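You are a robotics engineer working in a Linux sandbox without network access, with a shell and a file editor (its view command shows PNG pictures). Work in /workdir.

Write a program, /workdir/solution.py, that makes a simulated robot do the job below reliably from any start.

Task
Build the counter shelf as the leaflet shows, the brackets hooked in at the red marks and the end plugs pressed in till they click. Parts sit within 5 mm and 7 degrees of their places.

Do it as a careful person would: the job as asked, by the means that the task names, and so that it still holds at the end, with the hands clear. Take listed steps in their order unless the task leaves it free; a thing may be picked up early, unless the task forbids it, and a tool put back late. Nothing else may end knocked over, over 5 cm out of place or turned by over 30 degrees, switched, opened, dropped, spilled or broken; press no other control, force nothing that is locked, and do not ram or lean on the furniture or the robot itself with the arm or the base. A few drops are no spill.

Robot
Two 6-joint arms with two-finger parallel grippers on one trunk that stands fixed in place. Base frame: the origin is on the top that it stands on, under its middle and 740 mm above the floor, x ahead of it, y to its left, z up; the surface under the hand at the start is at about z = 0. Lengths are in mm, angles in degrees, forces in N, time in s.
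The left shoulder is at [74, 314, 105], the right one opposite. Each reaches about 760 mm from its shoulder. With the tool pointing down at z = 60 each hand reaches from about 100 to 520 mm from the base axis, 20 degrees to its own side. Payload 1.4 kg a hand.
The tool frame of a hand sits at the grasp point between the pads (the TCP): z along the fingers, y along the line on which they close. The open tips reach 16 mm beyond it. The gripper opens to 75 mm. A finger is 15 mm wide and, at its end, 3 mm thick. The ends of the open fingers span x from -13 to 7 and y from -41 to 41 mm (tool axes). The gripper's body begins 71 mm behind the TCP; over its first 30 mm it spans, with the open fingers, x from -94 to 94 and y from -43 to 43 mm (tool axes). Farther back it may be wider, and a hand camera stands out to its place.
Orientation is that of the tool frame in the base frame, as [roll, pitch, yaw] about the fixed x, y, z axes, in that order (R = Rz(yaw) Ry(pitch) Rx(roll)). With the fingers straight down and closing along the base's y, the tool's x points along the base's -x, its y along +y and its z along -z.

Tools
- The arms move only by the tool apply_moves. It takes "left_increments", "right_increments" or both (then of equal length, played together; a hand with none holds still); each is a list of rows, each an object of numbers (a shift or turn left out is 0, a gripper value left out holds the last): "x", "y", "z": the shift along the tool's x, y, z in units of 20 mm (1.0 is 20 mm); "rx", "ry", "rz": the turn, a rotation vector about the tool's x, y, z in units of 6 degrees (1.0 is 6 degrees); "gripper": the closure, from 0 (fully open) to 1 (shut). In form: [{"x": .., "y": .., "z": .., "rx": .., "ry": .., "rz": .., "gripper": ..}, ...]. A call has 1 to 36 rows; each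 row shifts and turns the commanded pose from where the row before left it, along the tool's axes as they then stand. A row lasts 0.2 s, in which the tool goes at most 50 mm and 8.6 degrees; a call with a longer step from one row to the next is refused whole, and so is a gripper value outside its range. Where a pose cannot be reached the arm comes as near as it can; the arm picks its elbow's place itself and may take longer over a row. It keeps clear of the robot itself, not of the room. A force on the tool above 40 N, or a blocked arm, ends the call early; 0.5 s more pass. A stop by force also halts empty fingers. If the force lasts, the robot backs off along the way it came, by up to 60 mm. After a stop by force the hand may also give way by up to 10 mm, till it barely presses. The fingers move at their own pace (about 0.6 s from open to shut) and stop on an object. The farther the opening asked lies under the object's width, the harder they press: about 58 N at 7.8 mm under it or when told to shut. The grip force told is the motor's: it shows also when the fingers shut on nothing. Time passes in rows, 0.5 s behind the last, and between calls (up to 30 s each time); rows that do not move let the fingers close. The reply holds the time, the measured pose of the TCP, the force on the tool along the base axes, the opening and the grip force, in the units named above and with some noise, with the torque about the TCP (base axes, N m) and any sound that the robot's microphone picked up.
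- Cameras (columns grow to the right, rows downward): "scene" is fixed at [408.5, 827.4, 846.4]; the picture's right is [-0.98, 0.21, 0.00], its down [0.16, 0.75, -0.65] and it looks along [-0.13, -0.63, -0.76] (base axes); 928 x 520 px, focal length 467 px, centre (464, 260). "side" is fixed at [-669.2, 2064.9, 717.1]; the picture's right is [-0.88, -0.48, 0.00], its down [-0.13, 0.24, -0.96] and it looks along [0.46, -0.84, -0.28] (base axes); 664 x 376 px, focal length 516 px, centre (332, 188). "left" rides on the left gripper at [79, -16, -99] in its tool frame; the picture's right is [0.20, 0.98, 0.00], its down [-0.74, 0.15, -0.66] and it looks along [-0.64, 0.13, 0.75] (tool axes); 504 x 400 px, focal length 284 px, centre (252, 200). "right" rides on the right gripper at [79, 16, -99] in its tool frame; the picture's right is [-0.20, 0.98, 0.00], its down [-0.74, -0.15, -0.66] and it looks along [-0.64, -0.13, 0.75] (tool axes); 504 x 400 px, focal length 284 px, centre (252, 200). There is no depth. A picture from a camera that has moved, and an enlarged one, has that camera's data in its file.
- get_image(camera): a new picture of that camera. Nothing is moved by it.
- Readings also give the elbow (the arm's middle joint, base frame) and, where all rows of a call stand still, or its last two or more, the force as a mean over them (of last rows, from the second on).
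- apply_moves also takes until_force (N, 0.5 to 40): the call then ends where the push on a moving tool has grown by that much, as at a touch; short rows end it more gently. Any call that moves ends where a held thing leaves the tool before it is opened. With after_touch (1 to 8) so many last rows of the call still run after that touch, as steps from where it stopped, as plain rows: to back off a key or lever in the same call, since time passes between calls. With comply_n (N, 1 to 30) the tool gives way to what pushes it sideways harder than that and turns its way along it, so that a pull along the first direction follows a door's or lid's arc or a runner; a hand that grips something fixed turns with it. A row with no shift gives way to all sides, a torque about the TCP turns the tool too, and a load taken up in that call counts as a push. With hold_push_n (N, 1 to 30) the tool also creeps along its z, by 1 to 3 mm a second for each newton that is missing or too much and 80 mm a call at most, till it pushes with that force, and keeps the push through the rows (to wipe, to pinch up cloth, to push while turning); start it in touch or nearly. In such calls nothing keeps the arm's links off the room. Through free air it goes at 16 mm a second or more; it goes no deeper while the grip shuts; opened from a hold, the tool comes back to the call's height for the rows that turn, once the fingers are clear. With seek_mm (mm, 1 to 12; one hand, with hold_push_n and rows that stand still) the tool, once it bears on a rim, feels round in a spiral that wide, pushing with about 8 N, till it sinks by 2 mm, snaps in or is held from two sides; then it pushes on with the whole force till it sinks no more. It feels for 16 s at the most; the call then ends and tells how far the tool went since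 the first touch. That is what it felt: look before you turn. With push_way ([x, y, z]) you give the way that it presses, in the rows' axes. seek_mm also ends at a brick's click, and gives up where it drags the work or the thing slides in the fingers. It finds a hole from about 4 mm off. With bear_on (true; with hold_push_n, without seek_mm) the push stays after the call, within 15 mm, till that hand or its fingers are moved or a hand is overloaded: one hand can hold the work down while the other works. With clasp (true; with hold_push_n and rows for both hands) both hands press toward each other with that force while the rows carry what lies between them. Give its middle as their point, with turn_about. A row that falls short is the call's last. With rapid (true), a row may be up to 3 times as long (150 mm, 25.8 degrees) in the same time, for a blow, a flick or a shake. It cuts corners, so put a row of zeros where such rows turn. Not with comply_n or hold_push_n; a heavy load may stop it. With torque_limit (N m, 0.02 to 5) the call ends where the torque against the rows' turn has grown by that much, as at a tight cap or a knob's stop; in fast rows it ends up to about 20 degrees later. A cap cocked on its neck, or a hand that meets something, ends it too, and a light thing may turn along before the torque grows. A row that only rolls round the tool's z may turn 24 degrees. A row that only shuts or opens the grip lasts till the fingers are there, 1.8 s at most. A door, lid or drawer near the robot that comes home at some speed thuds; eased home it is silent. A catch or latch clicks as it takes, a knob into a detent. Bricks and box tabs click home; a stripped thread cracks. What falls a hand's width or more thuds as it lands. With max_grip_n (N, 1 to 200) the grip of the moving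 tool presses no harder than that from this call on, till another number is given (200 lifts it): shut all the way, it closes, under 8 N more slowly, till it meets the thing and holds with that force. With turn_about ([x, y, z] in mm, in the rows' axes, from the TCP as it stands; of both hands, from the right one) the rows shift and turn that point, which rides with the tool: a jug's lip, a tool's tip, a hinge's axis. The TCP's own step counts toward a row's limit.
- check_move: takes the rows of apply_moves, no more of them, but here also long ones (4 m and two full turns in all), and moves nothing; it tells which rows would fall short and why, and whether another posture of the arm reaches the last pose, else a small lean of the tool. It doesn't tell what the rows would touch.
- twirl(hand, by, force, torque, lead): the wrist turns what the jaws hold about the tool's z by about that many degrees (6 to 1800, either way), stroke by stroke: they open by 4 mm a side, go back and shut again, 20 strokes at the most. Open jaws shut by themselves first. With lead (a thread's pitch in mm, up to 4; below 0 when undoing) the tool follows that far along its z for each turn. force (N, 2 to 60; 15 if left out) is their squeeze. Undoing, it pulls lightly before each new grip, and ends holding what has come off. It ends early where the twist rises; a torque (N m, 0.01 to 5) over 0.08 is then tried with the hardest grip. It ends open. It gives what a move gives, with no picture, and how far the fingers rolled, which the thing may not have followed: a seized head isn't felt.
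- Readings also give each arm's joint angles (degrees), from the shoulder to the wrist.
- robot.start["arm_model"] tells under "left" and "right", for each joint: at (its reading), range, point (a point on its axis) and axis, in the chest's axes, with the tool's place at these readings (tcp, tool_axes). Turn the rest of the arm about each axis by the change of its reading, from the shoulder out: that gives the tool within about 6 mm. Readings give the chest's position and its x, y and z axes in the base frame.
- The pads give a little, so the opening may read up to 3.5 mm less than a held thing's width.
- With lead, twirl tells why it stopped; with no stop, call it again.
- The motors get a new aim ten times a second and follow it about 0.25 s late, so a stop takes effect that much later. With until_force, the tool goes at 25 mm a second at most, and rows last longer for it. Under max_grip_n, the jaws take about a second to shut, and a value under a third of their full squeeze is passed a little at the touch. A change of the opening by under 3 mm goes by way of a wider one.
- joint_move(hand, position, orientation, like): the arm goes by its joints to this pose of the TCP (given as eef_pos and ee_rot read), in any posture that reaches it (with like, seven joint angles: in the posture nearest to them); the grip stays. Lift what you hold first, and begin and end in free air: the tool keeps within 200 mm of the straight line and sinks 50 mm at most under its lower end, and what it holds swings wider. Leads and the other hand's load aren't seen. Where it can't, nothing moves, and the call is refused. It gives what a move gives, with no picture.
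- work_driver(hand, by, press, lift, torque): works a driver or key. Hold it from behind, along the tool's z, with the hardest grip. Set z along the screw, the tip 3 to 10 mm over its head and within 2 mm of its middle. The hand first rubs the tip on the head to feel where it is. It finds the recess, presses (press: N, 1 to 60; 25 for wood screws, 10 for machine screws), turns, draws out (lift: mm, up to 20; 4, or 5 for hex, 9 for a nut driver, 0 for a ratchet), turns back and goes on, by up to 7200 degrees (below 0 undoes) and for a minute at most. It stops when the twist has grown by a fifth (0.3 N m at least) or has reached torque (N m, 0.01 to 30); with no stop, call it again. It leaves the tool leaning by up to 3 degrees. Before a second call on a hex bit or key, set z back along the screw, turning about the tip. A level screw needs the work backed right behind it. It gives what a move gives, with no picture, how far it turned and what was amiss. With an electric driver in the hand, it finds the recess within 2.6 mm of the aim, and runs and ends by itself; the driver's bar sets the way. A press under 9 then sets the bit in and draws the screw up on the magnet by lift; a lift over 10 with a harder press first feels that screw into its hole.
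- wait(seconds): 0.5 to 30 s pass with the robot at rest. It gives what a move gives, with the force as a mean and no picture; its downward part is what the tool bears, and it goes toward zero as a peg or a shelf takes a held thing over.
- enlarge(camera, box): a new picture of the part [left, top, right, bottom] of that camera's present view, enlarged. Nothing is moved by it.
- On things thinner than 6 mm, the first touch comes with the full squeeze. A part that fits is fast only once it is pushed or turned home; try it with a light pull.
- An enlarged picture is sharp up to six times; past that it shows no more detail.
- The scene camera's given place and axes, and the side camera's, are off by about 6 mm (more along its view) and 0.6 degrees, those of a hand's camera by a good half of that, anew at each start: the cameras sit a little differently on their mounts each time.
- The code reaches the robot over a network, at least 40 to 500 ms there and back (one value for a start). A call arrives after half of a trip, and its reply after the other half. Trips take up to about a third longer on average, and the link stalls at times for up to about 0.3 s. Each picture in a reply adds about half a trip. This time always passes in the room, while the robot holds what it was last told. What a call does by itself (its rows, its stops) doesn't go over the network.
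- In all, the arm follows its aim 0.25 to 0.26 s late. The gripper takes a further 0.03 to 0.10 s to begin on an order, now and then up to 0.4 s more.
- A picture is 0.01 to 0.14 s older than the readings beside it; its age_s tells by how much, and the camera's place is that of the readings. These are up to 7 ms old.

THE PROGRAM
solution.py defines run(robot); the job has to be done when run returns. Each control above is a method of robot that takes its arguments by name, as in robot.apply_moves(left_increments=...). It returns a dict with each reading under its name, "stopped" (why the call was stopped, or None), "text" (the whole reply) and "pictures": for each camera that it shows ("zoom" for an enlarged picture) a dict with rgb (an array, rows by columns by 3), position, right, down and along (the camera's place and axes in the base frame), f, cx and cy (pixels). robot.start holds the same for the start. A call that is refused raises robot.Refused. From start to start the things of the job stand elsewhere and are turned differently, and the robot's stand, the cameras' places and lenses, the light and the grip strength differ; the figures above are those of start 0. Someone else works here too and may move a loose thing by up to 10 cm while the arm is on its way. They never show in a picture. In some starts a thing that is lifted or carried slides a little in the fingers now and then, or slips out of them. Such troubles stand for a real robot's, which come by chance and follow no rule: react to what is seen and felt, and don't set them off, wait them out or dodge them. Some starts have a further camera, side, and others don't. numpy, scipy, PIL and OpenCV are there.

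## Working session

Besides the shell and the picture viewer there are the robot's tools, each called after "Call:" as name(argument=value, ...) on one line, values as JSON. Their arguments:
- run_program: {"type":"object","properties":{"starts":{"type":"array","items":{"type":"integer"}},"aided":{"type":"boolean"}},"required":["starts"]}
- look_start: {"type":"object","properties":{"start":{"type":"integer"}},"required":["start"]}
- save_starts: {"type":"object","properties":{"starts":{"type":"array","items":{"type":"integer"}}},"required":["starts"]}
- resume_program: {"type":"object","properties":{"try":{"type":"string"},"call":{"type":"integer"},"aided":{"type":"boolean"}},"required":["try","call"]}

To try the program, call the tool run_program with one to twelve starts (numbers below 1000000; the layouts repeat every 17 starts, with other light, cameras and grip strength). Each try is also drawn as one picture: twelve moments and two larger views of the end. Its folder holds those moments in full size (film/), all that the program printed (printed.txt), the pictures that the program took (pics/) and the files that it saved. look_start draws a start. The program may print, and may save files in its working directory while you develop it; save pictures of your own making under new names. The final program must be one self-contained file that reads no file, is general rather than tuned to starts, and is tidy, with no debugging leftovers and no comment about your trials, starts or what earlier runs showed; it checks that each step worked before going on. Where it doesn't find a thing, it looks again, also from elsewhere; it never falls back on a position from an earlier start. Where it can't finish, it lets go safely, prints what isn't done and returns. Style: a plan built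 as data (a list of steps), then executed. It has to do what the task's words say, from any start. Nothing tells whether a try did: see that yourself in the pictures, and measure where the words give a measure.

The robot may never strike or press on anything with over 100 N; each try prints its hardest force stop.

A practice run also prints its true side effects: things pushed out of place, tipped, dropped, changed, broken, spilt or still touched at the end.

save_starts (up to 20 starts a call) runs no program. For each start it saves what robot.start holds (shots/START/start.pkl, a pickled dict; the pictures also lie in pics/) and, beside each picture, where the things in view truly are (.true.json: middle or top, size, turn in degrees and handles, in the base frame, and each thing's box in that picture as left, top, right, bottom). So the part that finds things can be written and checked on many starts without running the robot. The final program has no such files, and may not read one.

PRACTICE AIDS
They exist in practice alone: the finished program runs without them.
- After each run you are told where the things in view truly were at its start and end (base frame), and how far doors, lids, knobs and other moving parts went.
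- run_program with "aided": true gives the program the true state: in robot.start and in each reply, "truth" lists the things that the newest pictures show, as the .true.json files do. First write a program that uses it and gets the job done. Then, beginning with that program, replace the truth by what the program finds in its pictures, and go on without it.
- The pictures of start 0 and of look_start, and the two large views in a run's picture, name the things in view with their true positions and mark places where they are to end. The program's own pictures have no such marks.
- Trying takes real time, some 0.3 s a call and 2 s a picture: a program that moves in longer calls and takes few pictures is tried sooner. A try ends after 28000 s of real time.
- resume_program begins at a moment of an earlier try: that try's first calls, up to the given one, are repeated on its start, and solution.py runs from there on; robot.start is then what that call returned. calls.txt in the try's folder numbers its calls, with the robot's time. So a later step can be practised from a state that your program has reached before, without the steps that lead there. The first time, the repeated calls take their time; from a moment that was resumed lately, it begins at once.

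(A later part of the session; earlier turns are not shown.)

View /workdir/runs/002_start1/pics/000_scene.png

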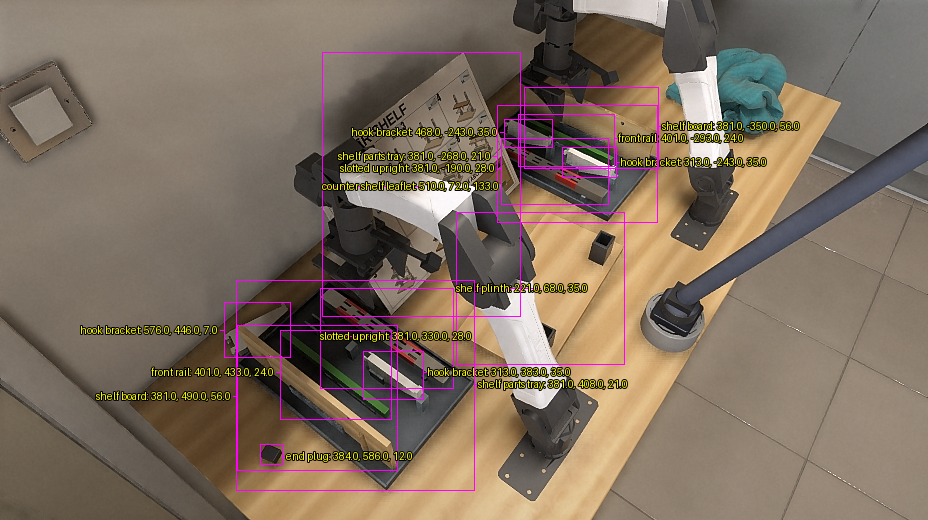

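```bash
cd /workdir; cat > tab.py <<'E'
import json,glob,pickle,sys
for s in sorted(int(d.split('/')[1]) for d in glob.glob('shots/*')):
    if len(sys.argv)>1 and str(s) not in sys.argv[1:]: continue
    try: st=pickle.load(open(f'shots/{s}/start.pkl','rb'))
    except Exception as e: continue
    th={}
    for f in glob.glob(f'shots/{s}/pics/*.true.json'):
        for t in json.load(open(f))['things']:
            th[(t['name'],tuple(t.get('centre',[0])))]=t
    p=st['pictures']['scene']
    print('==',s,list(st['pictures']),p['position'],p['along'],p['f'],p['rgb'].shape,st['left_eef_pos'],st['right_eef_pos'])
    for k in sorted(th):
        t=th[k]
        print('   ',t['name'],t.get('centre'),t.get('size'),t.get('yaw'),t.get('tilt'),t.get('foot_top_z'))
E
python3 tab.py
```

```text
== 0 ['scene', 'right', 'left', 'side'] [408.5 827.4 846.4] [-0.1328 -0.6321 -0.7634] 466.8 (520, 928, 3) [222.2, 504.3, 119.5] [399.2, -292.8, 126.6]
    end plug [81.0, -97.0, 12.0] [26.0, 20.0, 24.0] 3.0 0 [0.0, 24.0]
    end plug [115.0, 515.0, 12.0] [26.0, 20.0, 24.0] -132.0 0 [0.0, 24.0]
    front rail [344.0, 556.0, 14.0] [240.0, 12.0, 28.0] -177.0 90 [8.0, 20.0]
    front rail [399.0, -197.0, 24.0] [240.0, 12.0, 28.0] 1.0 0 [10.0, 38.0]
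    hook bracket [310.0, -148.0, 35.0] [14.0, 115.0, 54.0] -89.0 0 [8.0, 62.0]
    hook bracket [313.0, 483.0, 35.0] [14.0, 115.0, 54.0] -90.0 0 [8.0, 62.0]
    hook bracket [465.0, -147.0, 35.0] [14.0, 115.0, 54.0] -89.0 0 [8.0, 62.0]
    hook bracket [468.0, 483.0, 35.0] [14.0, 115.0, 54.0] -90.0 0 [8.0, 62.0]
    shelf board [376.0, -254.0, 56.0] [320.0, 96.0, 16.0] 1.0 90 [8.0, 104.0]
    shelf board [381.0, 589.0, 56.0] [320.0, 96.0, 16.0] -180.0 90 [8.0, 104.0]
    shelf parts tray [379.0, -173.0, 21.0] [220.0, 340.0, 41.0] -89.0 0 [0.0, 41.0]
    shelf parts tray [381.0, 508.0, 21.0] [220.0, 340.0, 41.0] -90.0 0 [0.0, 41.0]
    shelf plinth [273.0, 176.0, 35.0] [340.0, 170.0, 69.0] -91.0 0 [0.0, 69.0]
    slotted upright [378.0, -95.0, 28.0] [26.0, 20.0, 280.0] -89.0 90 [18.0, 38.0]
    slotted upright [381.0, 430.0, 28.0] [26.0, 20.0, 280.0] -90.0 90 [18.0, 38.0]
    teal t-shirt [161.0, -569.0, 44.0] None None None None
== 1 ['scene', 'right', 'left', 'side'] [-50.8 662.4 912.6] [ 0.3751 -0.4871 -0.7887] 602.8 (520, 928, 3) [398.9, 293.0, 118.9] [399.1, -292.3, 122.8]
    counter shelf leaflet [510.0, 72.0, 133.0] [420.0, 193.0, 265.0] -89.0 0 [0.0, 265.0]
    end plug [376.0, -422.0, 12.0] [26.0, 20.0, 24.0] 41.0 0 [0.0, 24.0]
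    end plug [384.0, 586.0, 12.0] [26.0, 20.0, 24.0] -165.0 0 [0.0, 24.0]
    front rail [401.0, -293.0, 24.0] [240.0, 12.0, 28.0] 0.0 0 [10.0, 38.0]
    front rail [401.0, 433.0, 24.0] [240.0, 12.0, 28.0] 0.0 0 [10.0, 38.0]
    hook bracket [313.0, -243.0, 35.0] [14.0, 115.0, 54.0] -90.0 0 [8.0, 62.0]
    hook bracket [313.0, 383.0, 35.0] [14.0, 115.0, 54.0] -90.0 0 [8.0, 62.0]
    hook bracket [468.0, -243.0, 35.0] [14.0, 115.0, 54.0] -90.0 0 [8.0, 62.0]
    hook bracket [576.0, 446.0, 7.0] [14.0, 115.0, 54.0] -23.0 90 [0.0, 14.0]
    shelf board [381.0, -350.0, 56.0] [320.0, 96.0, 16.0] 0.0 90 [8.0, 104.0]
    shelf board [381.0, 490.0, 56.0] [320.0, 96.0, 16.0] 180.0 90 [8.0, 104.0]
    shelf parts tray [381.0, -268.0, 21.0] [220.0, 340.0, 41.0] -90.0 0 [0.0, 41.0]
    shelf parts tray [381.0, 408.0, 21.0] [220.0, 340.0, 41.0] -90.0 0 [0.0, 41.0]
    shelf plinth [221.0, 68.0, 35.0] [340.0, 170.0, 69.0] 95.0 0 [0.0, 69.0]
    slotted upright [381.0, -190.0, 28.0] [26.0, 20.0, 280.0] -90.0 90 [18.0, 38.0]
    slotted upright [381.0, 330.0, 28.0] [26.0, 20.0, 280.0] -90.0 90 [18.0, 38.0]
== 2 ['scene', 'right', 'left', 'side'] [-121.1  718.4  884.7] [ 0.3971 -0.5226 -0.7545] 587.4 (520, 928, 3) [399.7, 292.1, 118.0] [399.6, -292.6, 124.3]
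    counter shelf leaflet [511.0, 70.0, 133.0] [420.0, 193.0, 265.0] -90.0 0 [0.0, 265.0]
    end plug [104.0, -189.0, 12.0] [26.0, 20.0, 24.0] -43.0 0 [0.0, 24.0]
    end plug [297.0, 581.0, 12.0] [26.0, 20.0, 24.0] 74.0 0 [0.0, 24.0]
    front rail [401.0, -293.0, 24.0] [240.0, 12.0, 28.0] 0.0 0 [10.0, 38.0]
    front rail [401.0, 433.0, 24.0] [240.0, 12.0, 28.0] 0.0 0 [10.0, 38.0]
    hook bracket [303.0, -238.0, 33.0] [14.0, 115.0, 54.0] 74.0 4 [3.0, 64.0]
    hook bracket [313.0, 383.0, 35.0] [14.0, 115.0, 54.0] -90.0 0 [8.0, 62.0]
    hook bracket [468.0, 383.0, 35.0] [14.0, 115.0, 54.0] -90.0 0 [8.0, 62.0]
    hook bracket [484.0, -243.0, 21.0] [14.0, 115.0, 54.0] 90.0 20 [-24.0, 66.0]
    shelf board [381.0, -350.0, 56.0] [320.0, 96.0, 16.0] 0.0 90 [8.0, 104.0]
    shelf board [381.0, 490.0, 56.0] [320.0, 96.0, 16.0] -180.0 90 [8.0, 104.0]
    shelf parts tray [381.0, -268.0, 21.0] [220.0, 340.0, 41.0] -90.0 0 [0.0, 41.0]
    shelf parts tray [381.0, 408.0, 21.0] [220.0, 340.0, 41.0] -90.0 0 [0.0, 41.0]
    shelf plinth [241.0, 71.0, 35.0] [340.0, 170.0, 69.0] -70.0 0 [0.0, 69.0]
    slotted upright [381.0, -190.0, 28.0] [26.0, 20.0, 280.0] -90.0 90 [18.0, 38.0]
    slotted upright [381.0, 330.0, 28.0] [26.0, 20.0, 280.0] -90.0 90 [18.0, 38.0]
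== 3 ['scene', 'right', 'left', 'side'] [-227.7 -608.2  768.8] [ 0.5467  0.4793 -0.6866] 686.5 (520, 928, 3) [399.6, 291.4, 114.8] [400.6, -292.8, 122.2]
    counter shelf leaflet [511.0, 20.0, 133.0] [420.0, 193.0, 265.0] -90.0 0 [0.0, 265.0]
    end plug [246.0, 387.0, 20.0] [26.0, 20.0, 24.0] -90.0 0 [8.0, 32.0]
    end plug [276.0, -335.0, 20.0] [26.0, 20.0, 24.0] -22.0 0 [8.0, 32.0]
    front rail [354.0, -467.0, 6.0] [240.0, 12.0, 28.0] 171.0 90 [0.0, 12.0]
    front rail [401.0, 383.0, 24.0] [240.0, 12.0, 28.0] 0.0 0 [10.0, 38.0]
    hook bracket [313.0, 333.0, 35.0] [14.0, 115.0, 54.0] -90.0 0 [8.0, 62.0]
    hook bracket [316.0, -296.0, 35.0] [14.0, 115.0, 54.0] -92.0 0 [8.0, 62.0]
    hook bracket [449.0, -288.0, 32.0] [14.0, 115.0, 54.0] 82.0 5 [-1.0, 64.0]
    hook bracket [468.0, 333.0, 35.0] [14.0, 115.0, 54.0] -90.0 0 [8.0, 62.0]
    shelf board [380.0, -405.0, 56.0] [320.0, 96.0, 16.0] -2.0 90 [8.0, 104.0]
    shelf board [381.0, 440.0, 56.0] [320.0, 96.0, 16.0] -180.0 90 [8.0, 104.0]
    shelf parts tray [381.0, 358.0, 21.0] [220.0, 340.0, 41.0] -90.0 0 [0.0, 41.0]
    shelf parts tray [383.0, -323.0, 21.0] [220.0, 340.0, 41.0] -92.0 0 [0.0, 41.0]
    shelf plinth [303.0, 22.0, 35.0] [340.0, 170.0, 69.0] -93.0 0 [0.0, 69.0]
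    slotted upright [381.0, 280.0, 28.0] [26.0, 20.0, 280.0] -90.0 90 [18.0, 38.0]
    slotted upright [386.0, -245.0, 28.0] [26.0, 20.0, 280.0] -92.0 90 [18.0, 38.0]
== 4 ['scene', 'right', 'left', 'side'] [441.4 917.7 809.5] [-0.111  -0.6869 -0.7183] 469.6 (520, 928, 3) [238.9, 491.4, 109.5] [400.1, -292.7, 122.2]
    end plug [140.0, -259.0, 12.0] [26.0, 20.0, 24.0] -69.0 0 [0.0, 24.0]
    end plug [286.0, 638.0, 12.0] [26.0, 20.0, 24.0] -104.0 0 [0.0, 24.0]
    front rail [401.0, 533.0, 24.0] [240.0, 12.0, 28.0] 0.0 0 [10.0, 38.0]
    front rail [404.0, -211.0, 24.0] [240.0, 12.0, 28.0] -1.0 0 [10.0, 38.0]
    hook bracket [313.0, 483.0, 35.0] [14.0, 115.0, 54.0] -90.0 0 [8.0, 62.0]
    hook bracket [317.0, -160.0, 35.0] [14.0, 115.0, 54.0] -91.0 0 [8.0, 62.0]
    hook bracket [468.0, 483.0, 35.0] [14.0, 115.0, 54.0] -90.0 0 [8.0, 62.0]
    hook bracket [472.0, -161.0, 35.0] [14.0, 115.0, 54.0] -91.0 0 [8.0, 62.0]
    shelf board [381.0, 590.0, 56.0] [320.0, 96.0, 16.0] -180.0 90 [8.0, 104.0]
    shelf board [384.0, -267.0, 56.0] [320.0, 96.0, 16.0] -1.0 90 [8.0, 104.0]
    shelf parts tray [381.0, 508.0, 21.0] [220.0, 340.0, 41.0] -90.0 0 [0.0, 41.0]
    shelf parts tray [385.0, -186.0, 21.0] [220.0, 340.0, 41.0] -91.0 0 [0.0, 41.0]
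    shelf plinth [274.0, 193.0, 35.0] [340.0, 170.0, 69.0] -103.0 0 [0.0, 69.0]
    slotted upright [381.0, 430.0, 28.0] [26.0, 20.0, 280.0] -90.0 90 [18.0, 38.0]
    slotted upright [385.0, -108.0, 28.0] [26.0, 20.0, 280.0] -91.0 90 [18.0, 38.0]
    teal t-shirt [161.0, -569.0, 44.0] None None None None
== 5 ['scene', 'right', 'left', 'side'] [ -114.4 -1101.6  1387.6] [ 0.2606  0.639  -0.7238] 714.3 (520, 928, 3) [398.8, 293.0, 116.0] [399.8, -292.7, 122.9]
    counter shelf leaflet [511.0, 70.0, 133.0] [420.0, 193.0, 265.0] -90.0 0 [0.0, 265.0]
    end plug [250.0, 447.0, 20.0] [26.0, 20.0, 24.0] -92.0 0 [8.0, 32.0]
    end plug [353.0, -413.0, 12.0] [26.0, 20.0, 24.0] 166.0 0 [0.0, 24.0]
    front rail [401.0, -293.0, 24.0] [240.0, 12.0, 28.0] 0.0 0 [10.0, 38.0]
    front rail [405.0, 438.0, 24.0] [240.0, 12.0, 28.0] -2.0 0 [10.0, 38.0]
    hook bracket [313.0, -243.0, 35.0] [14.0, 115.0, 54.0] -90.0 0 [8.0, 62.0]
    hook bracket [315.0, 391.0, 35.0] [14.0, 115.0, 54.0] -92.0 0 [8.0, 62.0]
    hook bracket [581.0, 406.0, 13.0] [14.0, 115.0, 54.0] -177.0 20 [-32.0, 58.0]
    hook bracket [586.0, -236.0, 7.0] [14.0, 115.0, 54.0] 7.0 90 [0.0, 14.0]
    shelf board [381.0, -350.0, 56.0] [320.0, 96.0, 16.0] 0.0 90 [8.0, 104.0]
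    shelf board [387.0, 495.0, 56.0] [320.0, 96.0, 16.0] 178.0 90 [8.0, 104.0]
    shelf parts tray [381.0, -268.0, 21.0] [220.0, 340.0, 41.0] -90.0 0 [0.0, 41.0]
    shelf parts tray [384.0, 414.0, 21.0] [220.0, 340.0, 41.0] -92.0 0 [0.0, 41.0]
    shelf plinth [250.0, 97.0, 35.0] [340.0, 170.0, 69.0] 79.0 0 [0.0, 69.0]
    slotted upright [381.0, -190.0, 28.0] [26.0, 20.0, 280.0] -90.0 90 [18.0, 38.0]
    slotted upright [382.0, 336.0, 28.0] [26.0, 20.0, 280.0] -92.0 90 [18.0, 38.0]
== 6 ['scene', 'right', 'left', 'side'] [-489.8  906.1  908.2] [ 0.5829 -0.5693 -0.5798] 714.3 (520, 928, 3) [399.3, 291.9, 116.4] [399.8, -292.4, 122.8]
    counter shelf leaflet [508.0, 73.0, 133.0] [420.0, 193.0, 265.0] -90.0 0 [0.0, 265.0]
    end plug [264.0, -310.0, 20.0] [26.0, 20.0, 24.0] 142.0 0 [8.0, 32.0]
    end plug [322.0, 540.0, 12.0] [26.0, 20.0, 24.0] 69.0 0 [0.0, 24.0]
    front rail [401.0, 433.0, 24.0] [240.0, 12.0, 28.0] 0.0 0 [10.0, 38.0]
    front rail [467.0, -417.0, 6.0] [240.0, 12.0, 28.0] -173.0 90 [0.0, 12.0]
    hook bracket [313.0, -243.0, 35.0] [14.0, 115.0, 54.0] -90.0 0 [8.0, 62.0]
    hook bracket [313.0, 383.0, 35.0] [14.0, 115.0, 54.0] -90.0 0 [8.0, 62.0]
    hook bracket [468.0, -243.0, 35.0] [14.0, 115.0, 54.0] -90.0 0 [8.0, 62.0]
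    hook bracket [603.0, 403.0, 7.0] [14.0, 115.0, 54.0] 4.0 90 [0.0, 14.0]
    shelf board [381.0, -350.0, 56.0] [320.0, 96.0, 16.0] 0.0 90 [8.0, 104.0]
    shelf board [381.0, 490.0, 56.0] [320.0, 96.0, 16.0] 180.0 90 [8.0, 104.0]
    shelf parts tray [381.0, -268.0, 21.0] [220.0, 340.0, 41.0] -90.0 0 [0.0, 41.0]
    shelf parts tray [381.0, 408.0, 21.0] [220.0, 340.0, 41.0] -90.0 0 [0.0, 41.0]
    shelf plinth [273.0, 39.0, 35.0] [340.0, 170.0, 69.0] 102.0 0 [0.0, 69.0]
    slotted upright [381.0, -190.0, 28.0] [26.0, 20.0, 280.0] -90.0 90 [18.0, 38.0]
    slotted upright [381.0, 330.0, 28.0] [26.0, 20.0, 280.0] -90.0 90 [18.0, 38.0]
== 7 ['scene', 'right', 'left', 'side'] [-76.2 563.6 899.8] [ 0.3857 -0.443  -0.8093] 578.0 (520, 928, 3) [398.2, 292.0, 117.9] [399.3, -292.3, 122.6]
    counter shelf leaflet [512.0, 70.0, 133.0] [420.0, 193.0, 265.0] -90.0 0 [0.0, 265.0]
    end plug [147.0, 396.0, 12.0] [26.0, 20.0, 24.0] 160.0 0 [0.0, 24.0]
    end plug [244.0, -308.0, 20.0] [26.0, 20.0, 24.0] -90.0 0 [8.0, 32.0]
    front rail [399.0, -304.0, 24.0] [240.0, 12.0, 28.0] 0.0 0 [10.0, 38.0]
    front rail [401.0, 433.0, 24.0] [240.0, 12.0, 28.0] 0.0 0 [10.0, 38.0]
    hook bracket [313.0, 383.0, 35.0] [14.0, 115.0, 54.0] -90.0 0 [8.0, 62.0]
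    hook bracket [353.0, -127.0, 7.0] [14.0, 115.0, 54.0] -30.0 90 [0.0, 14.0]
    hook bracket [466.0, -254.0, 35.0] [14.0, 115.0, 54.0] -90.0 0 [8.0, 62.0]
    hook bracket [468.0, 383.0, 35.0] [14.0, 115.0, 54.0] -90.0 0 [8.0, 62.0]
    shelf board [379.0, -361.0, 56.0] [320.0, 96.0, 16.0] 0.0 90 [8.0, 104.0]
    shelf board [381.0, 490.0, 56.0] [320.0, 96.0, 16.0] -180.0 90 [8.0, 104.0]
    shelf parts tray [379.0, -279.0, 21.0] [220.0, 340.0, 41.0] -90.0 0 [0.0, 41.0]
    shelf parts tray [381.0, 408.0, 21.0] [220.0, 340.0, 41.0] -90.0 0 [0.0, 41.0]
    shelf plinth [296.0, 70.0, 35.0] [340.0, 170.0, 69.0] -90.0 0 [0.0, 69.0]
    slotted upright [379.0, -201.0, 28.0] [26.0, 20.0, 280.0] -90.0 90 [18.0, 38.0]
    slotted upright [381.0, 330.0, 28.0] [26.0, 20.0, 280.0] -90.0 90 [18.0, 38.0]
== 8 ['scene', 'right', 'left', 'side'] [-160.4 -814.6 1058.8] [ 0.3861  0.5942 -0.7056] 714.3 (520, 928, 3) [291.9, 432.4, 114.6] [399.9, -293.8, 122.2]
    counter shelf leaflet [511.0, 70.0, 133.0] [420.0, 193.0, 265.0] -90.0 0 [0.0, 265.0]
    end plug [203.0, 539.0, 12.0] [26.0, 20.0, 24.0] -135.0 0 [0.0, 24.0]
    end plug [264.0, -387.0, 14.0] [26.0, 20.0, 24.0] 66.0 23 [-2.0, 30.0]
    front rail [387.0, -308.0, 24.0] [240.0, 12.0, 28.0] -9.0 0 [10.0, 38.0]
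    front rail [441.0, 586.0, 6.0] [240.0, 12.0, 28.0] 18.0 90 [0.0, 12.0]
    hook bracket [309.0, -244.0, 35.0] [14.0, 115.0, 54.0] -99.0 0 [8.0, 62.0]
    hook bracket [346.0, 461.0, 21.0] [14.0, 115.0, 54.0] 89.0 20 [-24.0, 66.0]
    hook bracket [462.0, -269.0, 35.0] [14.0, 115.0, 54.0] -99.0 0 [8.0, 62.0]
    hook bracket [468.0, 383.0, 35.0] [14.0, 115.0, 54.0] -90.0 0 [8.0, 62.0]
    shelf board [358.0, -360.0, 56.0] [320.0, 96.0, 16.0] -9.0 90 [8.0, 104.0]
    shelf board [381.0, 490.0, 56.0] [320.0, 96.0, 16.0] -180.0 90 [8.0, 104.0]
    shelf parts tray [372.0, -280.0, 21.0] [220.0, 340.0, 41.0] -99.0 0 [0.0, 41.0]
    shelf parts tray [381.0, 408.0, 21.0] [220.0, 340.0, 41.0] -90.0 0 [0.0, 41.0]
    shelf plinth [280.0, 79.0, 35.0] [340.0, 170.0, 69.0] -85.0 0 [0.0, 69.0]
    slotted upright [381.0, 330.0, 28.0] [26.0, 20.0, 280.0] -90.0 90 [18.0, 38.0]
    slotted upright [385.0, -203.0, 28.0] [26.0, 20.0, 280.0] -99.0 90 [18.0, 38.0]
== 9 ['scene', 'right', 'left', 'side'] [-221.7 -961.8  919. ] [ 0.4219  0.6902 -0.5879] 714.3 (520, 928, 3) [255.0, 477.6, 114.7] [399.9, -293.9, 122.8]
    end plug [148.0, -229.0, 12.0] [26.0, 20.0, 24.0] -107.0 0 [0.0, 24.0]
    end plug [238.0, 584.0, 12.0] [26.0, 20.0, 24.0] -25.0 0 [0.0, 24.0]
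    front rail [378.0, -384.0, 6.0] [240.0, 12.0, 28.0] -161.0 90 [0.0, 12.0]
    front rail [401.0, 483.0, 24.0] [240.0, 12.0, 28.0] 0.0 0 [10.0, 38.0]
    hook bracket [313.0, -193.0, 35.0] [14.0, 115.0, 54.0] -90.0 0 [8.0, 62.0]
    hook bracket [313.0, 433.0, 35.0] [14.0, 115.0, 54.0] -90.0 0 [8.0, 62.0]
    hook bracket [468.0, -193.0, 35.0] [14.0, 115.0, 54.0] -90.0 0 [8.0, 62.0]
    hook bracket [468.0, 433.0, 35.0] [14.0, 115.0, 54.0] -90.0 0 [8.0, 62.0]
    shelf board [381.0, -300.0, 56.0] [320.0, 96.0, 16.0] 0.0 90 [8.0, 104.0]
    shelf board [381.0, 540.0, 56.0] [320.0, 96.0, 16.0] -180.0 90 [8.0, 104.0]
    shelf parts tray [381.0, -218.0, 21.0] [220.0, 340.0, 41.0] -90.0 0 [0.0, 41.0]
    shelf parts tray [381.0, 458.0, 21.0] [220.0, 340.0, 41.0] -90.0 0 [0.0, 41.0]
    shelf plinth [294.0, 151.0, 35.0] [340.0, 170.0, 69.0] -91.0 0 [0.0, 69.0]
    slotted upright [381.0, -140.0, 28.0] [26.0, 20.0, 280.0] -90.0 90 [18.0, 38.0]
    slotted upright [381.0, 380.0, 28.0] [26.0, 20.0, 280.0] -90.0 90 [18.0, 38.0]
    teal t-shirt [161.0, -619.0, 44.0] None None None None
== 11 ['scene', 'right', 'left', 'side'] [ -95.1  544.  1011.1] [ 0.3622 -0.4398 -0.8218] 511.7 (520, 928, 3) [400.3, 292.6, 115.9] [399.2, -292.7, 123.0]
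    counter shelf leaflet [518.0, 7.0, 133.0] [420.0, 193.0, 265.0] -88.0 0 [0.0, 265.0]
    end plug [265.0, -356.0, 20.0] [26.0, 20.0, 24.0] -86.0 0 [8.0, 32.0]
    end plug [291.0, 552.0, 12.0] [26.0, 20.0, 24.0] -94.0 0 [0.0, 24.0]
    front rail [421.0, -410.0, 19.0] [240.0, 12.0, 28.0] 172.0 90 [8.0, 30.0]
    front rail [441.0, 489.0, 6.0] [240.0, 12.0, 28.0] 178.0 90 [0.0, 12.0]
    hook bracket [301.0, -317.0, 35.0] [14.0, 115.0, 54.0] -96.0 0 [8.0, 62.0]
    hook bracket [313.0, 333.0, 35.0] [14.0, 115.0, 54.0] -90.0 0 [8.0, 62.0]
    hook bracket [455.0, -334.0, 35.0] [14.0, 115.0, 54.0] -96.0 0 [8.0, 62.0]
    hook bracket [468.0, 333.0, 35.0] [14.0, 115.0, 54.0] -90.0 0 [8.0, 62.0]
    shelf board [357.0, -430.0, 56.0] [320.0, 96.0, 16.0] -6.0 90 [8.0, 104.0]
    shelf board [381.0, 440.0, 56.0] [320.0, 96.0, 16.0] -180.0 90 [8.0, 104.0]
    shelf parts tray [366.0, -349.0, 21.0] [220.0, 340.0, 41.0] -96.0 0 [0.0, 41.0]
    shelf parts tray [381.0, 358.0, 21.0] [220.0, 340.0, 41.0] -90.0 0 [0.0, 41.0]
    shelf plinth [239.0, 8.0, 35.0] [340.0, 170.0, 69.0] 64.0 0 [0.0, 69.0]
    slotted upright [374.0, -272.0, 28.0] [26.0, 20.0, 280.0] -96.0 90 [18.0, 38.0]
    slotted upright [381.0, 280.0, 28.0] [26.0, 20.0, 280.0] -90.0 90 [18.0, 38.0]
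== 12 ['scene', 'right', 'left', 'side'] [ 407.4 1002.1 1140.5] [-0.0919 -0.6389 -0.7638] 683.4 (520, 928, 3) [264.0, 467.4, 117.1] [400.8, -293.0, 124.7]
    end plug [122.0, -237.0, 12.0] [26.0, 20.0, 24.0] -5.0 0 [0.0, 24.0]
    end plug [249.0, 469.0, 20.0] [26.0, 20.0, 24.0] -178.0 0 [8.0, 32.0]
    front rail [401.0, -243.0, 24.0] [240.0, 12.0, 28.0] 0.0 0 [10.0, 38.0]
    front rail [409.0, 489.0, 24.0] [240.0, 12.0, 28.0] 1.0 0 [10.0, 38.0]
    hook bracket [313.0, -193.0, 35.0] [14.0, 115.0, 54.0] -90.0 0 [8.0, 62.0]
    hook bracket [333.0, 331.0, 13.0] [14.0, 115.0, 54.0] -94.0 20 [-32.0, 58.0]
    hook bracket [468.0, -193.0, 35.0] [14.0, 115.0, 54.0] -90.0 0 [8.0, 62.0]
    hook bracket [477.0, 440.0, 35.0] [14.0, 115.0, 54.0] -89.0 0 [8.0, 62.0]
    shelf board [381.0, -300.0, 56.0] [320.0, 96.0, 16.0] 0.0 90 [8.0, 104.0]
    shelf board [388.0, 545.0, 56.0] [320.0, 96.0, 16.0] -179.0 90 [8.0, 104.0]
    shelf parts tray [381.0, -218.0, 21.0] [220.0, 340.0, 41.0] -90.0 0 [0.0, 41.0]
    shelf parts tray [389.0, 463.0, 21.0] [220.0, 340.0, 41.0] -89.0 0 [0.0, 41.0]
    shelf plinth [276.0, 101.0, 35.0] [340.0, 170.0, 69.0] -92.0 0 [0.0, 69.0]
    slotted upright [381.0, -140.0, 28.0] [26.0, 20.0, 280.0] -90.0 90 [18.0, 38.0]
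    slotted upright [391.0, 385.0, 28.0] [26.0, 20.0, 280.0] -89.0 90 [18.0, 38.0]
    teal t-shirt [161.0, -619.0, 44.0] None None None None
== 13 ['scene', 'right', 'left', 'side'] [-248.7 -659.3  772.6] [ 0.5244  0.4884 -0.6974] 669.9 (520, 928, 3) [400.3, 292.2, 124.2] [399.4, -291.5, 125.2]
    counter shelf leaflet [511.0, -30.0, 133.0] [420.0, 193.0, 265.0] -90.0 0 [0.0, 265.0]
    end plug [144.0, 246.0, 12.0] [26.0, 20.0, 24.0] -40.0 0 [0.0, 24.0]
    end plug [204.0, -517.0, 12.0] [26.0, 20.0, 24.0] -24.0 0 [0.0, 24.0]
    front rail [229.0, -377.0, 23.0] [240.0, 12.0, 28.0] -177.0 0 [8.0, 38.0]
    front rail [405.0, 335.0, 24.0] [240.0, 12.0, 28.0] 1.0 0 [10.0, 38.0]
    hook bracket [313.0, -343.0, 35.0] [14.0, 115.0, 54.0] -90.0 0 [8.0, 62.0]
    hook bracket [318.0, 283.0, 35.0] [14.0, 115.0, 54.0] -89.0 0 [8.0, 62.0]
    hook bracket [468.0, -343.0, 35.0] [14.0, 115.0, 54.0] -90.0 0 [8.0, 62.0]
    hook bracket [473.0, 287.0, 35.0] [14.0, 115.0, 54.0] -89.0 0 [8.0, 62.0]
    shelf board [381.0, -450.0, 56.0] [320.0, 96.0, 16.0] 0.0 90 [8.0, 104.0]
    shelf board [383.0, 391.0, 56.0] [320.0, 96.0, 16.0] -179.0 90 [8.0, 104.0]
    shelf parts tray [381.0, -368.0, 21.0] [220.0, 340.0, 41.0] -90.0 0 [0.0, 41.0]
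    shelf parts tray [385.0, 310.0, 21.0] [220.0, 340.0, 41.0] -89.0 0 [0.0, 41.0]
    shelf plinth [232.0, -39.0, 35.0] [340.0, 170.0, 69.0] 112.0 0 [0.0, 69.0]
    slotted upright [381.0, -290.0, 28.0] [26.0, 20.0, 280.0] -90.0 90 [18.0, 38.0]
    slotted upright [387.0, 232.0, 28.0] [26.0, 20.0, 280.0] -89.0 90 [18.0, 38.0]
== 14 ['scene', 'right', 'left', 'side'] [-25.8 487.9 986.9] [ 0.3111 -0.376  -0.8728] 543.6 (520, 928, 3) [398.6, 291.5, 116.2] [399.6, -292.1, 122.2]
    counter shelf leaflet [511.0, 20.0, 133.0] [420.0, 193.0, 265.0] -90.0 0 [0.0, 265.0]
    end plug [170.0, 444.0, 12.0] [26.0, 20.0, 24.0] -86.0 0 [0.0, 24.0]
    front rail [401.0, -343.0, 24.0] [240.0, 12.0, 28.0] 0.0 0 [10.0, 38.0]
    front rail [403.0, 396.0, 24.0] [240.0, 12.0, 28.0] 0.0 0 [10.0, 38.0]
    hook bracket [313.0, -293.0, 35.0] [14.0, 115.0, 54.0] -90.0 0 [8.0, 62.0]
    hook bracket [315.0, 346.0, 35.0] [14.0, 115.0, 54.0] -90.0 0 [8.0, 62.0]
    hook bracket [468.0, -279.0, 36.0] [14.0, 115.0, 54.0] 84.0 1 [8.0, 64.0]
    hook bracket [470.0, 346.0, 35.0] [14.0, 115.0, 54.0] -90.0 0 [8.0, 62.0]
    shelf board [381.0, -400.0, 56.0] [320.0, 96.0, 16.0] 0.0 90 [8.0, 104.0]
    shelf board [382.0, 453.0, 56.0] [320.0, 96.0, 16.0] -180.0 90 [8.0, 104.0]
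    shelf parts tray [381.0, -318.0, 21.0] [220.0, 340.0, 41.0] -90.0 0 [0.0, 41.0]
    shelf parts tray [383.0, 371.0, 21.0] [220.0, 340.0, 41.0] -90.0 0 [0.0, 41.0]
    shelf plinth [220.0, 30.0, 35.0] [340.0, 170.0, 69.0] -74.0 0 [0.0, 69.0]
    slotted upright [381.0, -240.0, 28.0] [26.0, 20.0, 280.0] -90.0 90 [18.0, 38.0]
    slotted upright [383.0, 293.0, 28.0] [26.0, 20.0, 280.0] -90.0 90 [18.0, 38.0]
== 15 ['scene', 'right', 'left', 'side'] [-349.9  571.3  818.4] [ 0.5572 -0.4971 -0.6652] 587.5 (520, 928, 3) [400.0, 293.0, 116.3] [164.2, -545.0, 120.7]
    end plug [163.0, -499.0, 12.0] [26.0, 20.0, 24.0] 140.0 0 [0.0, 24.0]
    end plug [224.0, 343.0, 20.0] [26.0, 20.0, 24.0] -37.0 0 [8.0, 32.0]
    front rail [342.0, 485.0, 6.0] [240.0, 12.0, 28.0] 153.0 90 [0.0, 12.0]
    front rail [350.0, -397.0, 24.0] [240.0, 12.0, 28.0] 0.0 0 [10.0, 38.0]
    hook bracket [262.0, -346.0, 35.0] [14.0, 115.0, 54.0] -91.0 0 [8.0, 62.0]
    hook bracket [263.0, 283.0, 35.0] [14.0, 115.0, 54.0] -90.0 0 [8.0, 62.0]
    hook bracket [417.0, -348.0, 35.0] [14.0, 115.0, 54.0] -90.0 0 [8.0, 62.0]
    hook bracket [418.0, 283.0, 35.0] [14.0, 115.0, 54.0] -90.0 0 [8.0, 62.0]
    shelf board [328.0, -453.0, 56.0] [320.0, 96.0, 16.0] 0.0 90 [8.0, 104.0]
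    shelf board [331.0, 390.0, 56.0] [320.0, 96.0, 16.0] -180.0 90 [8.0, 104.0]
    shelf parts tray [330.0, -372.0, 21.0] [220.0, 340.0, 41.0] -90.0 0 [0.0, 41.0]
    shelf parts tray [331.0, 308.0, 21.0] [220.0, 340.0, 41.0] -90.0 0 [0.0, 41.0]
    shelf plinth [190.0, -20.0, 35.0] [340.0, 170.0, 69.0] 75.0 0 [0.0, 69.0]
    slotted upright [331.0, -292.0, 28.0] [26.0, 20.0, 280.0] -90.0 90 [18.0, 38.0]
    slotted upright [331.0, 230.0, 28.0] [26.0, 20.0, 280.0] -90.0 90 [18.0, 38.0]
    teal t-shirt [111.0, -769.0, 44.0] None None None None
== 16 ['scene', 'right', 'left', 'side'] [-244.8 -617.1 1248.5] [ 0.399   0.3505 -0.8473] 714.3 (520, 928, 3) [399.8, 292.3, 125.2] [398.5, -292.6, 124.6]
    counter shelf leaflet [511.0, -30.0, 133.0] [420.0, 193.0, 265.0] -90.0 0 [0.0, 265.0]
    end plug [172.0, -402.0, 12.0] [26.0, 20.0, 24.0] -169.0 0 [0.0, 24.0]
    end plug [174.0, 346.0, 12.0] [26.0, 20.0, 24.0] 166.0 0 [0.0, 24.0]
    front rail [358.0, 333.0, 24.0] [240.0, 12.0, 28.0] 8.0 0 [10.0, 38.0]
    front rail [401.0, -393.0, 24.0] [240.0, 12.0, 28.0] 0.0 0 [10.0, 38.0]
    hook bracket [313.0, -343.0, 35.0] [14.0, 115.0, 54.0] -90.0 0 [8.0, 62.0]
    hook bracket [313.0, 283.0, 35.0] [14.0, 115.0, 54.0] -90.0 0 [8.0, 62.0]
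    hook bracket [468.0, -343.0, 35.0] [14.0, 115.0, 54.0] -90.0 0 [8.0, 62.0]
    hook bracket [468.0, 283.0, 35.0] [14.0, 115.0, 54.0] -90.0 0 [8.0, 62.0]
    shelf board [381.0, -450.0, 56.0] [320.0, 96.0, 16.0] 0.0 90 [8.0, 104.0]
    shelf board [381.0, 389.0, 56.0] [320.0, 96.0, 16.0] -180.0 90 [8.0, 104.0]
    shelf parts tray [381.0, -368.0, 21.0] [220.0, 340.0, 41.0] -90.0 0 [0.0, 41.0]
    shelf parts tray [381.0, 308.0, 21.0] [220.0, 340.0, 41.0] -90.0 0 [0.0, 41.0]
    shelf plinth [225.0, -22.0, 35.0] [340.0, 170.0, 69.0] -74.0 0 [0.0, 69.0]
    slotted upright [381.0, -290.0, 28.0] [26.0, 20.0, 280.0] -90.0 90 [18.0, 38.0]
    slotted upright [381.0, 230.0, 28.0] [26.0, 20.0, 280.0] -90.0 90 [18.0, 38.0]
```

```bash
cd /workdir; mkdir -p v; python3 -c "
from PIL import Image
ss=[0,1,2,3,4,5,6,7,8,9,11,12,13,14,15,16]
for k in range(4):
    M=Image.new('RGB',(1856,1040))
    for i,s in enumerate(ss[k*4:k*4+4]):
        M.paste(Image.open(f'shots/{s}/pics/000_scene.png'),((i%2)*928,(i//2)*520))
    M.save(f'v/sc{k}.png')
"
```

```text
(no output)
```

View /workdir/v/sc0.png

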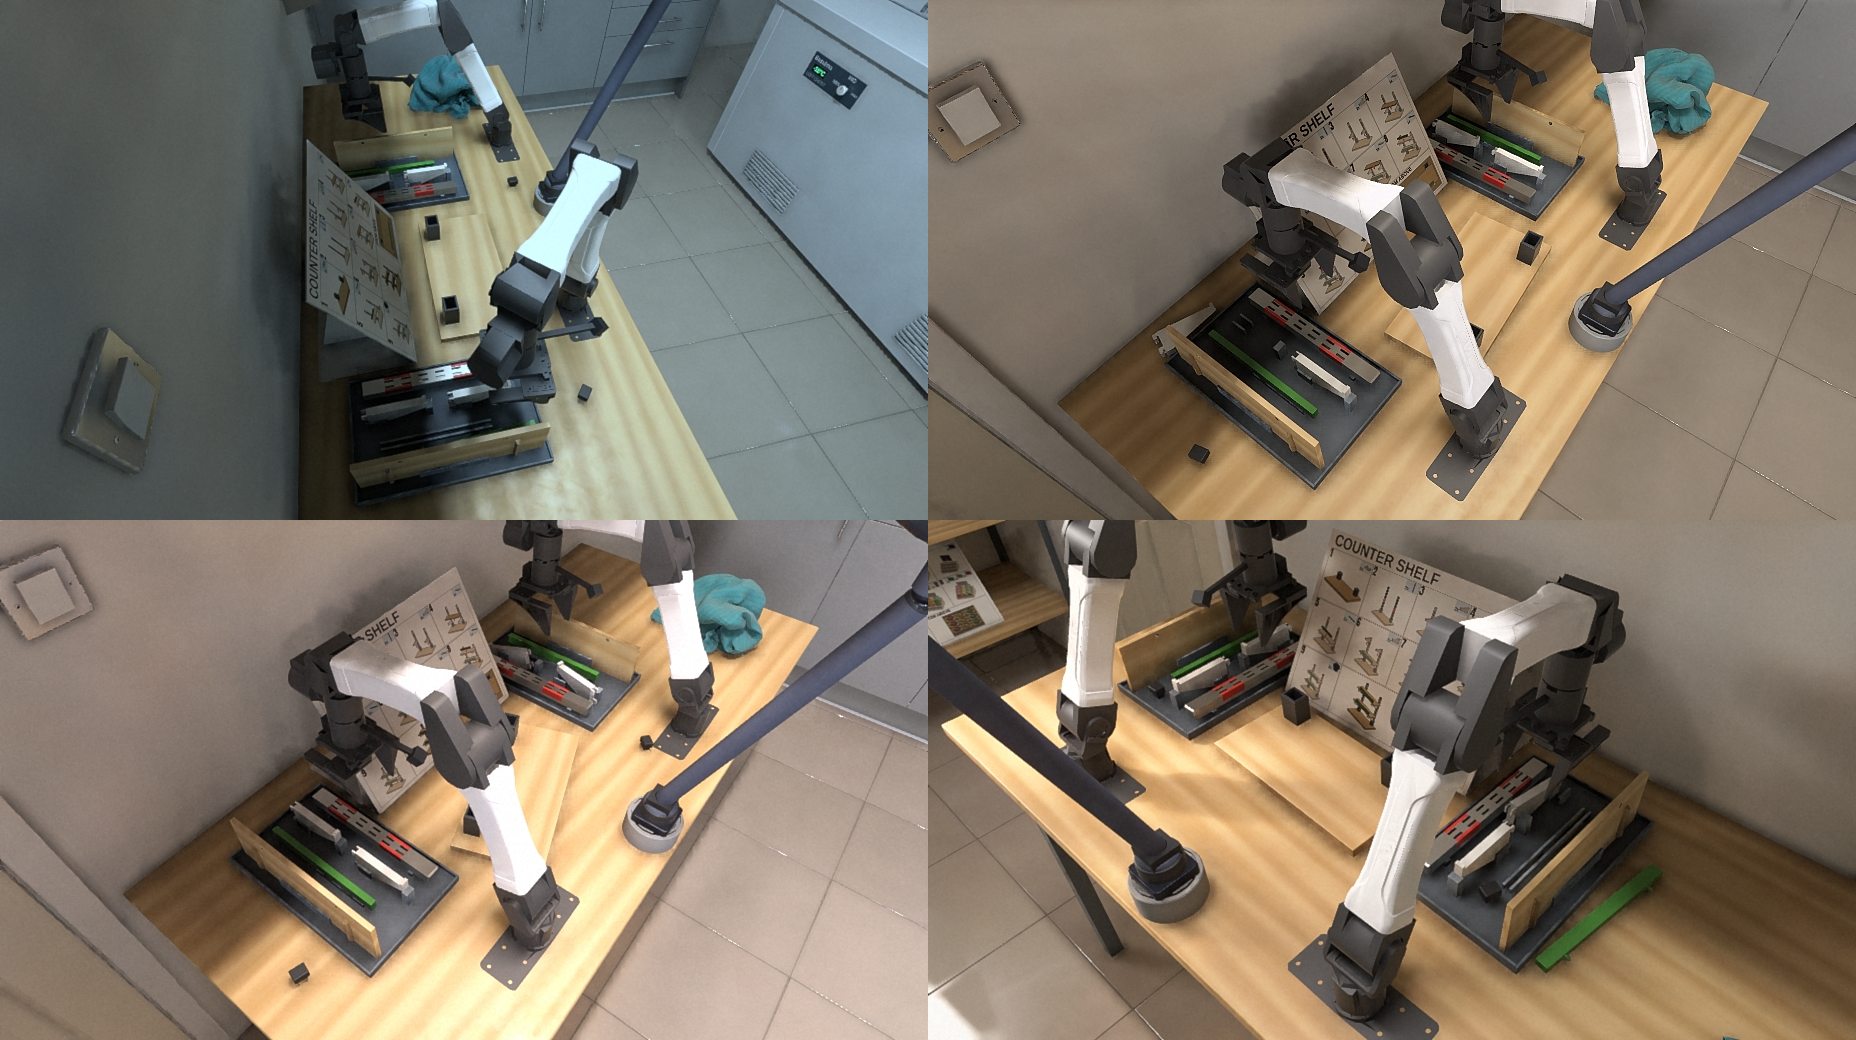

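View /workdir/v/sc1.png

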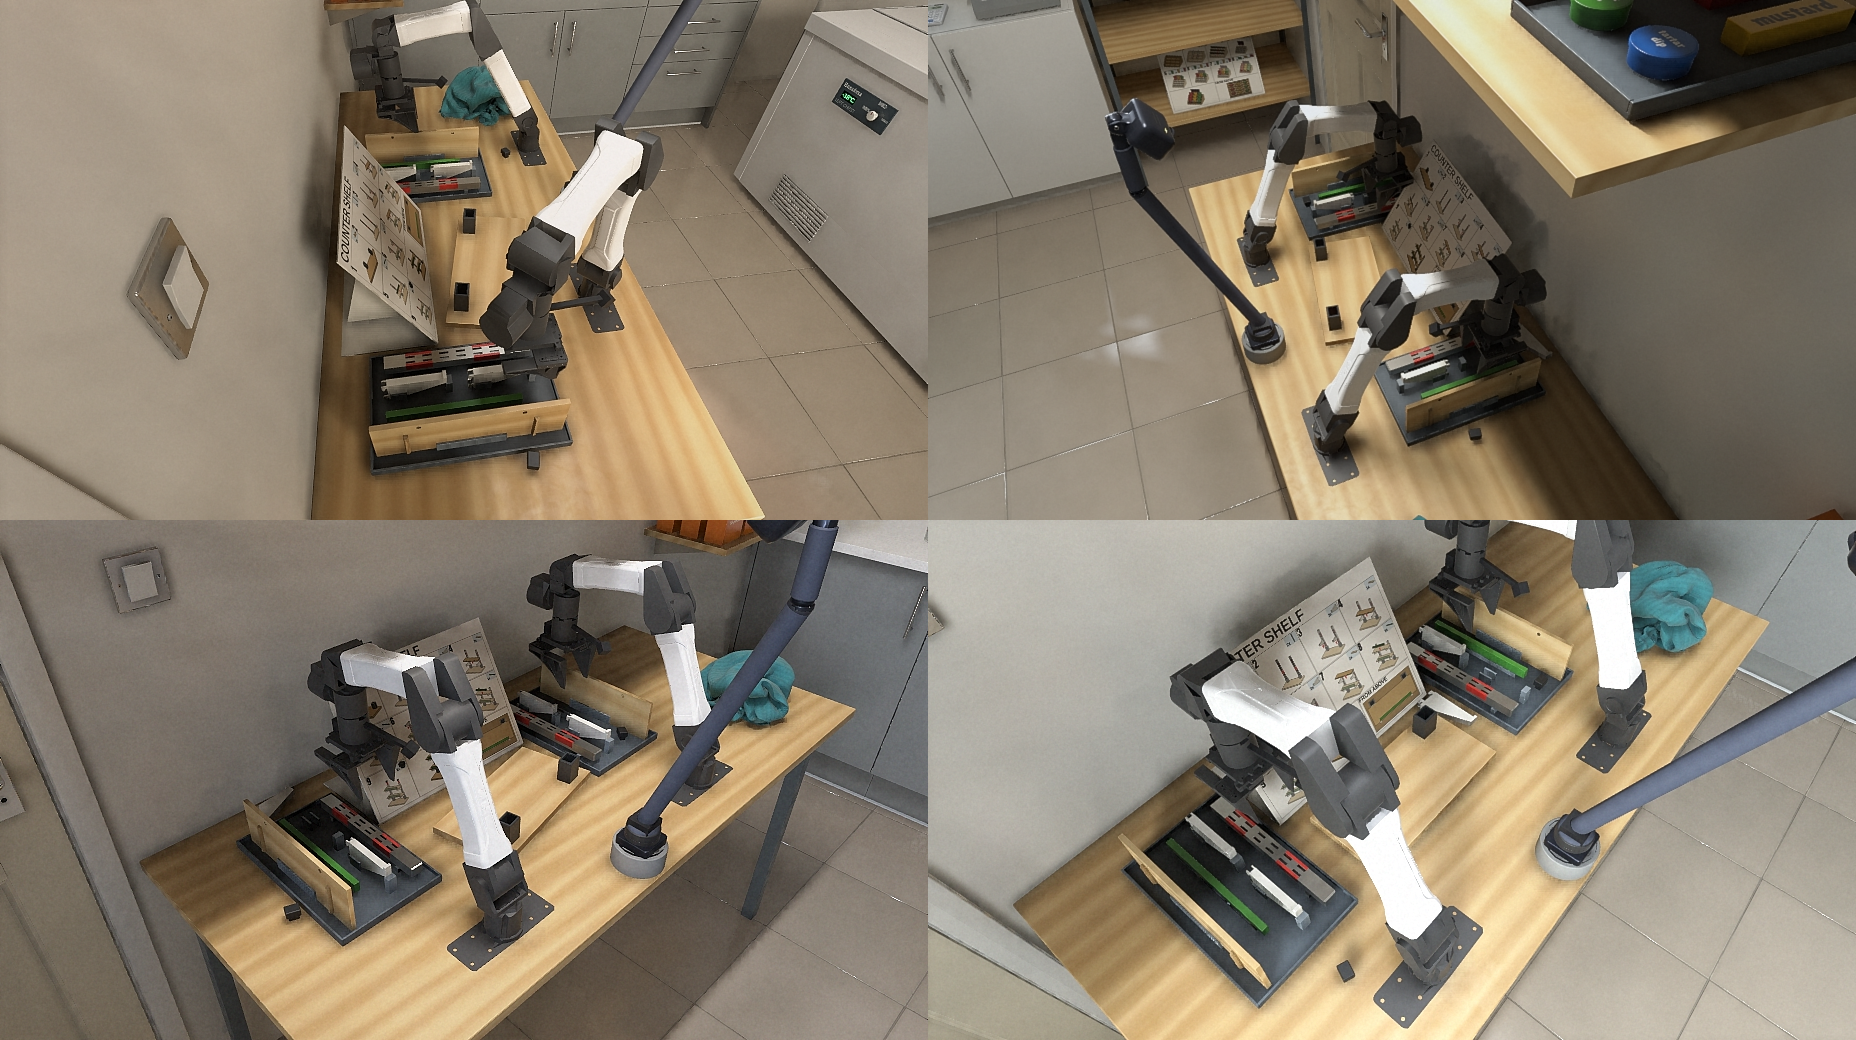

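```bash
cd /workdir; cat > solution.py <<'E'
import numpy as np, os, sys, time
def run(robot):
    print(os.getcwd(), os.listdir('.'), sys.version, os.cpu_count())
    try: print(os.listdir('/workdir'))
    except Exception as e: print(e)
    print([a for a in dir(robot) if not a.startswith('_')])
    r=robot.joint_move(hand='right', position=[200,-480,200], orientation=[180,0,135])
    print(r['text'])
    r=robot.get_image(camera='scene')
    for box in [(360,0,640,230),(380,0,500,110),(460,30,580,140),(360,90,480,200),(440,110,560,220),(520,60,640,170),(520,140,640,260)]:
        r=robot.enlarge(camera='scene',box=list(box))
        print(r['text'], {k:(v if k!='rgb' else v.shape) for k,v in r['pictures']['zoom'].items()})
E
```

```text
(no output)
```

Call:
run_program(starts=[3])

```text
start 3: the program crashed; ended at 0 s after 1 calls; force stops 0; side effects: none; picture: runs/003_start3/film.png
truly, at the start (base frame, mm): shelf plinth middle [303.0, 22.0, 35.0], turned -93.0 degrees; slotted upright middle [381.0, 280.0, 28.0], turned -90.0 degrees; hook bracket middle [313.0, 333.0, 35.0], turned -90.0 degrees; hook bracket middle [468.0, 333.0, 35.0], turned -90.0 degrees; shelf board middle [381.0, 440.0, 56.0], turned -180.0 degrees; front rail middle [401.0, 383.0, 24.0], turned 0.0 degrees; slotted upright middle [386.0, -245.0, 28.0], turned -92.0 degrees; hook bracket middle [316.0, -296.0, 35.0], turned -92.0 degrees; hook bracket middle [449.0, -288.0, 32.0], turned 82.0 degrees; shelf board middle [380.0, -405.0, 56.0], turned -2.0 degrees; front rail middle [354.0, -467.0, 6.0], turned 171.0 degrees; end plug middle [246.0, 387.0, 20.0], turned -90.0 degrees; end plug middle [276.0, -335.0, 20.0], turned -22.0 degrees; shelf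 parts tray middle [383.0, -323.0, 21.0], turned -92.0 degrees; shelf parts tray middle [381.0, 358.0, 21.0], turned -90.0 degrees; counter shelf leaflet middle [511.0, 20.0, 133.0], turned -90.0 degrees
truly, at the end (base frame, mm): shelf plinth middle [303.0, 22.0, 35.0], turned -93.0 degrees; slotted upright middle [381.0, 280.0, 28.0], turned -90.0 degrees; hook bracket middle [313.0, 333.0, 35.0], turned -90.0 degrees; hook bracket middle [468.0, 333.0, 35.0], turned -90.0 degrees; shelf board middle [381.0, 440.0, 56.0], turned -180.0 degrees; front rail middle [401.0, 383.0, 24.0], turned 0.0 degrees; slotted upright middle [386.0, -245.0, 28.0], turned -92.0 degrees; hook bracket middle [316.0, -296.0, 35.0], turned -92.0 degrees; hook bracket middle [449.0, -288.0, 32.0], turned 82.0 degrees; shelf board middle [380.0, -405.0, 56.0], turned -2.0 degrees; front rail middle [354.0, -467.0, 6.0], turned 171.0 degrees; end plug middle [246.0, 387.0, 20.0], turned -90.0 degrees; end plug middle [276.0, -335.0, 20.0], turned -22.0 degrees; shelf parts tray middle [383.0, -323.0, 21.0], turned -92.0 degrees; shelf parts tray middle [381.0, 358.0, 21.0], turned -90.0 degrees; counter shelf leaflet middle [511.0, 20.0, 133.0], turned -90.0 degrees
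/workdir/runs/003_start3 ['.link', 'solution.py', 'printed.txt', 'pics'] 3.13.15 (main, Aug  5 2026, 12:25:43) [GCC 15.3.0] 2
['shots', 'solution.py', 'v', 'tab.py', 'pics', 'start0', 'runs']
['Refused', 'start']
Traceback (most recent call last):
  File "solution.py", line 7, in run
    r=robot.joint_move(hand='right', position=[200,-480,200], orientation=[180,0,135])
Refused: it found no way there; nothing moved
```

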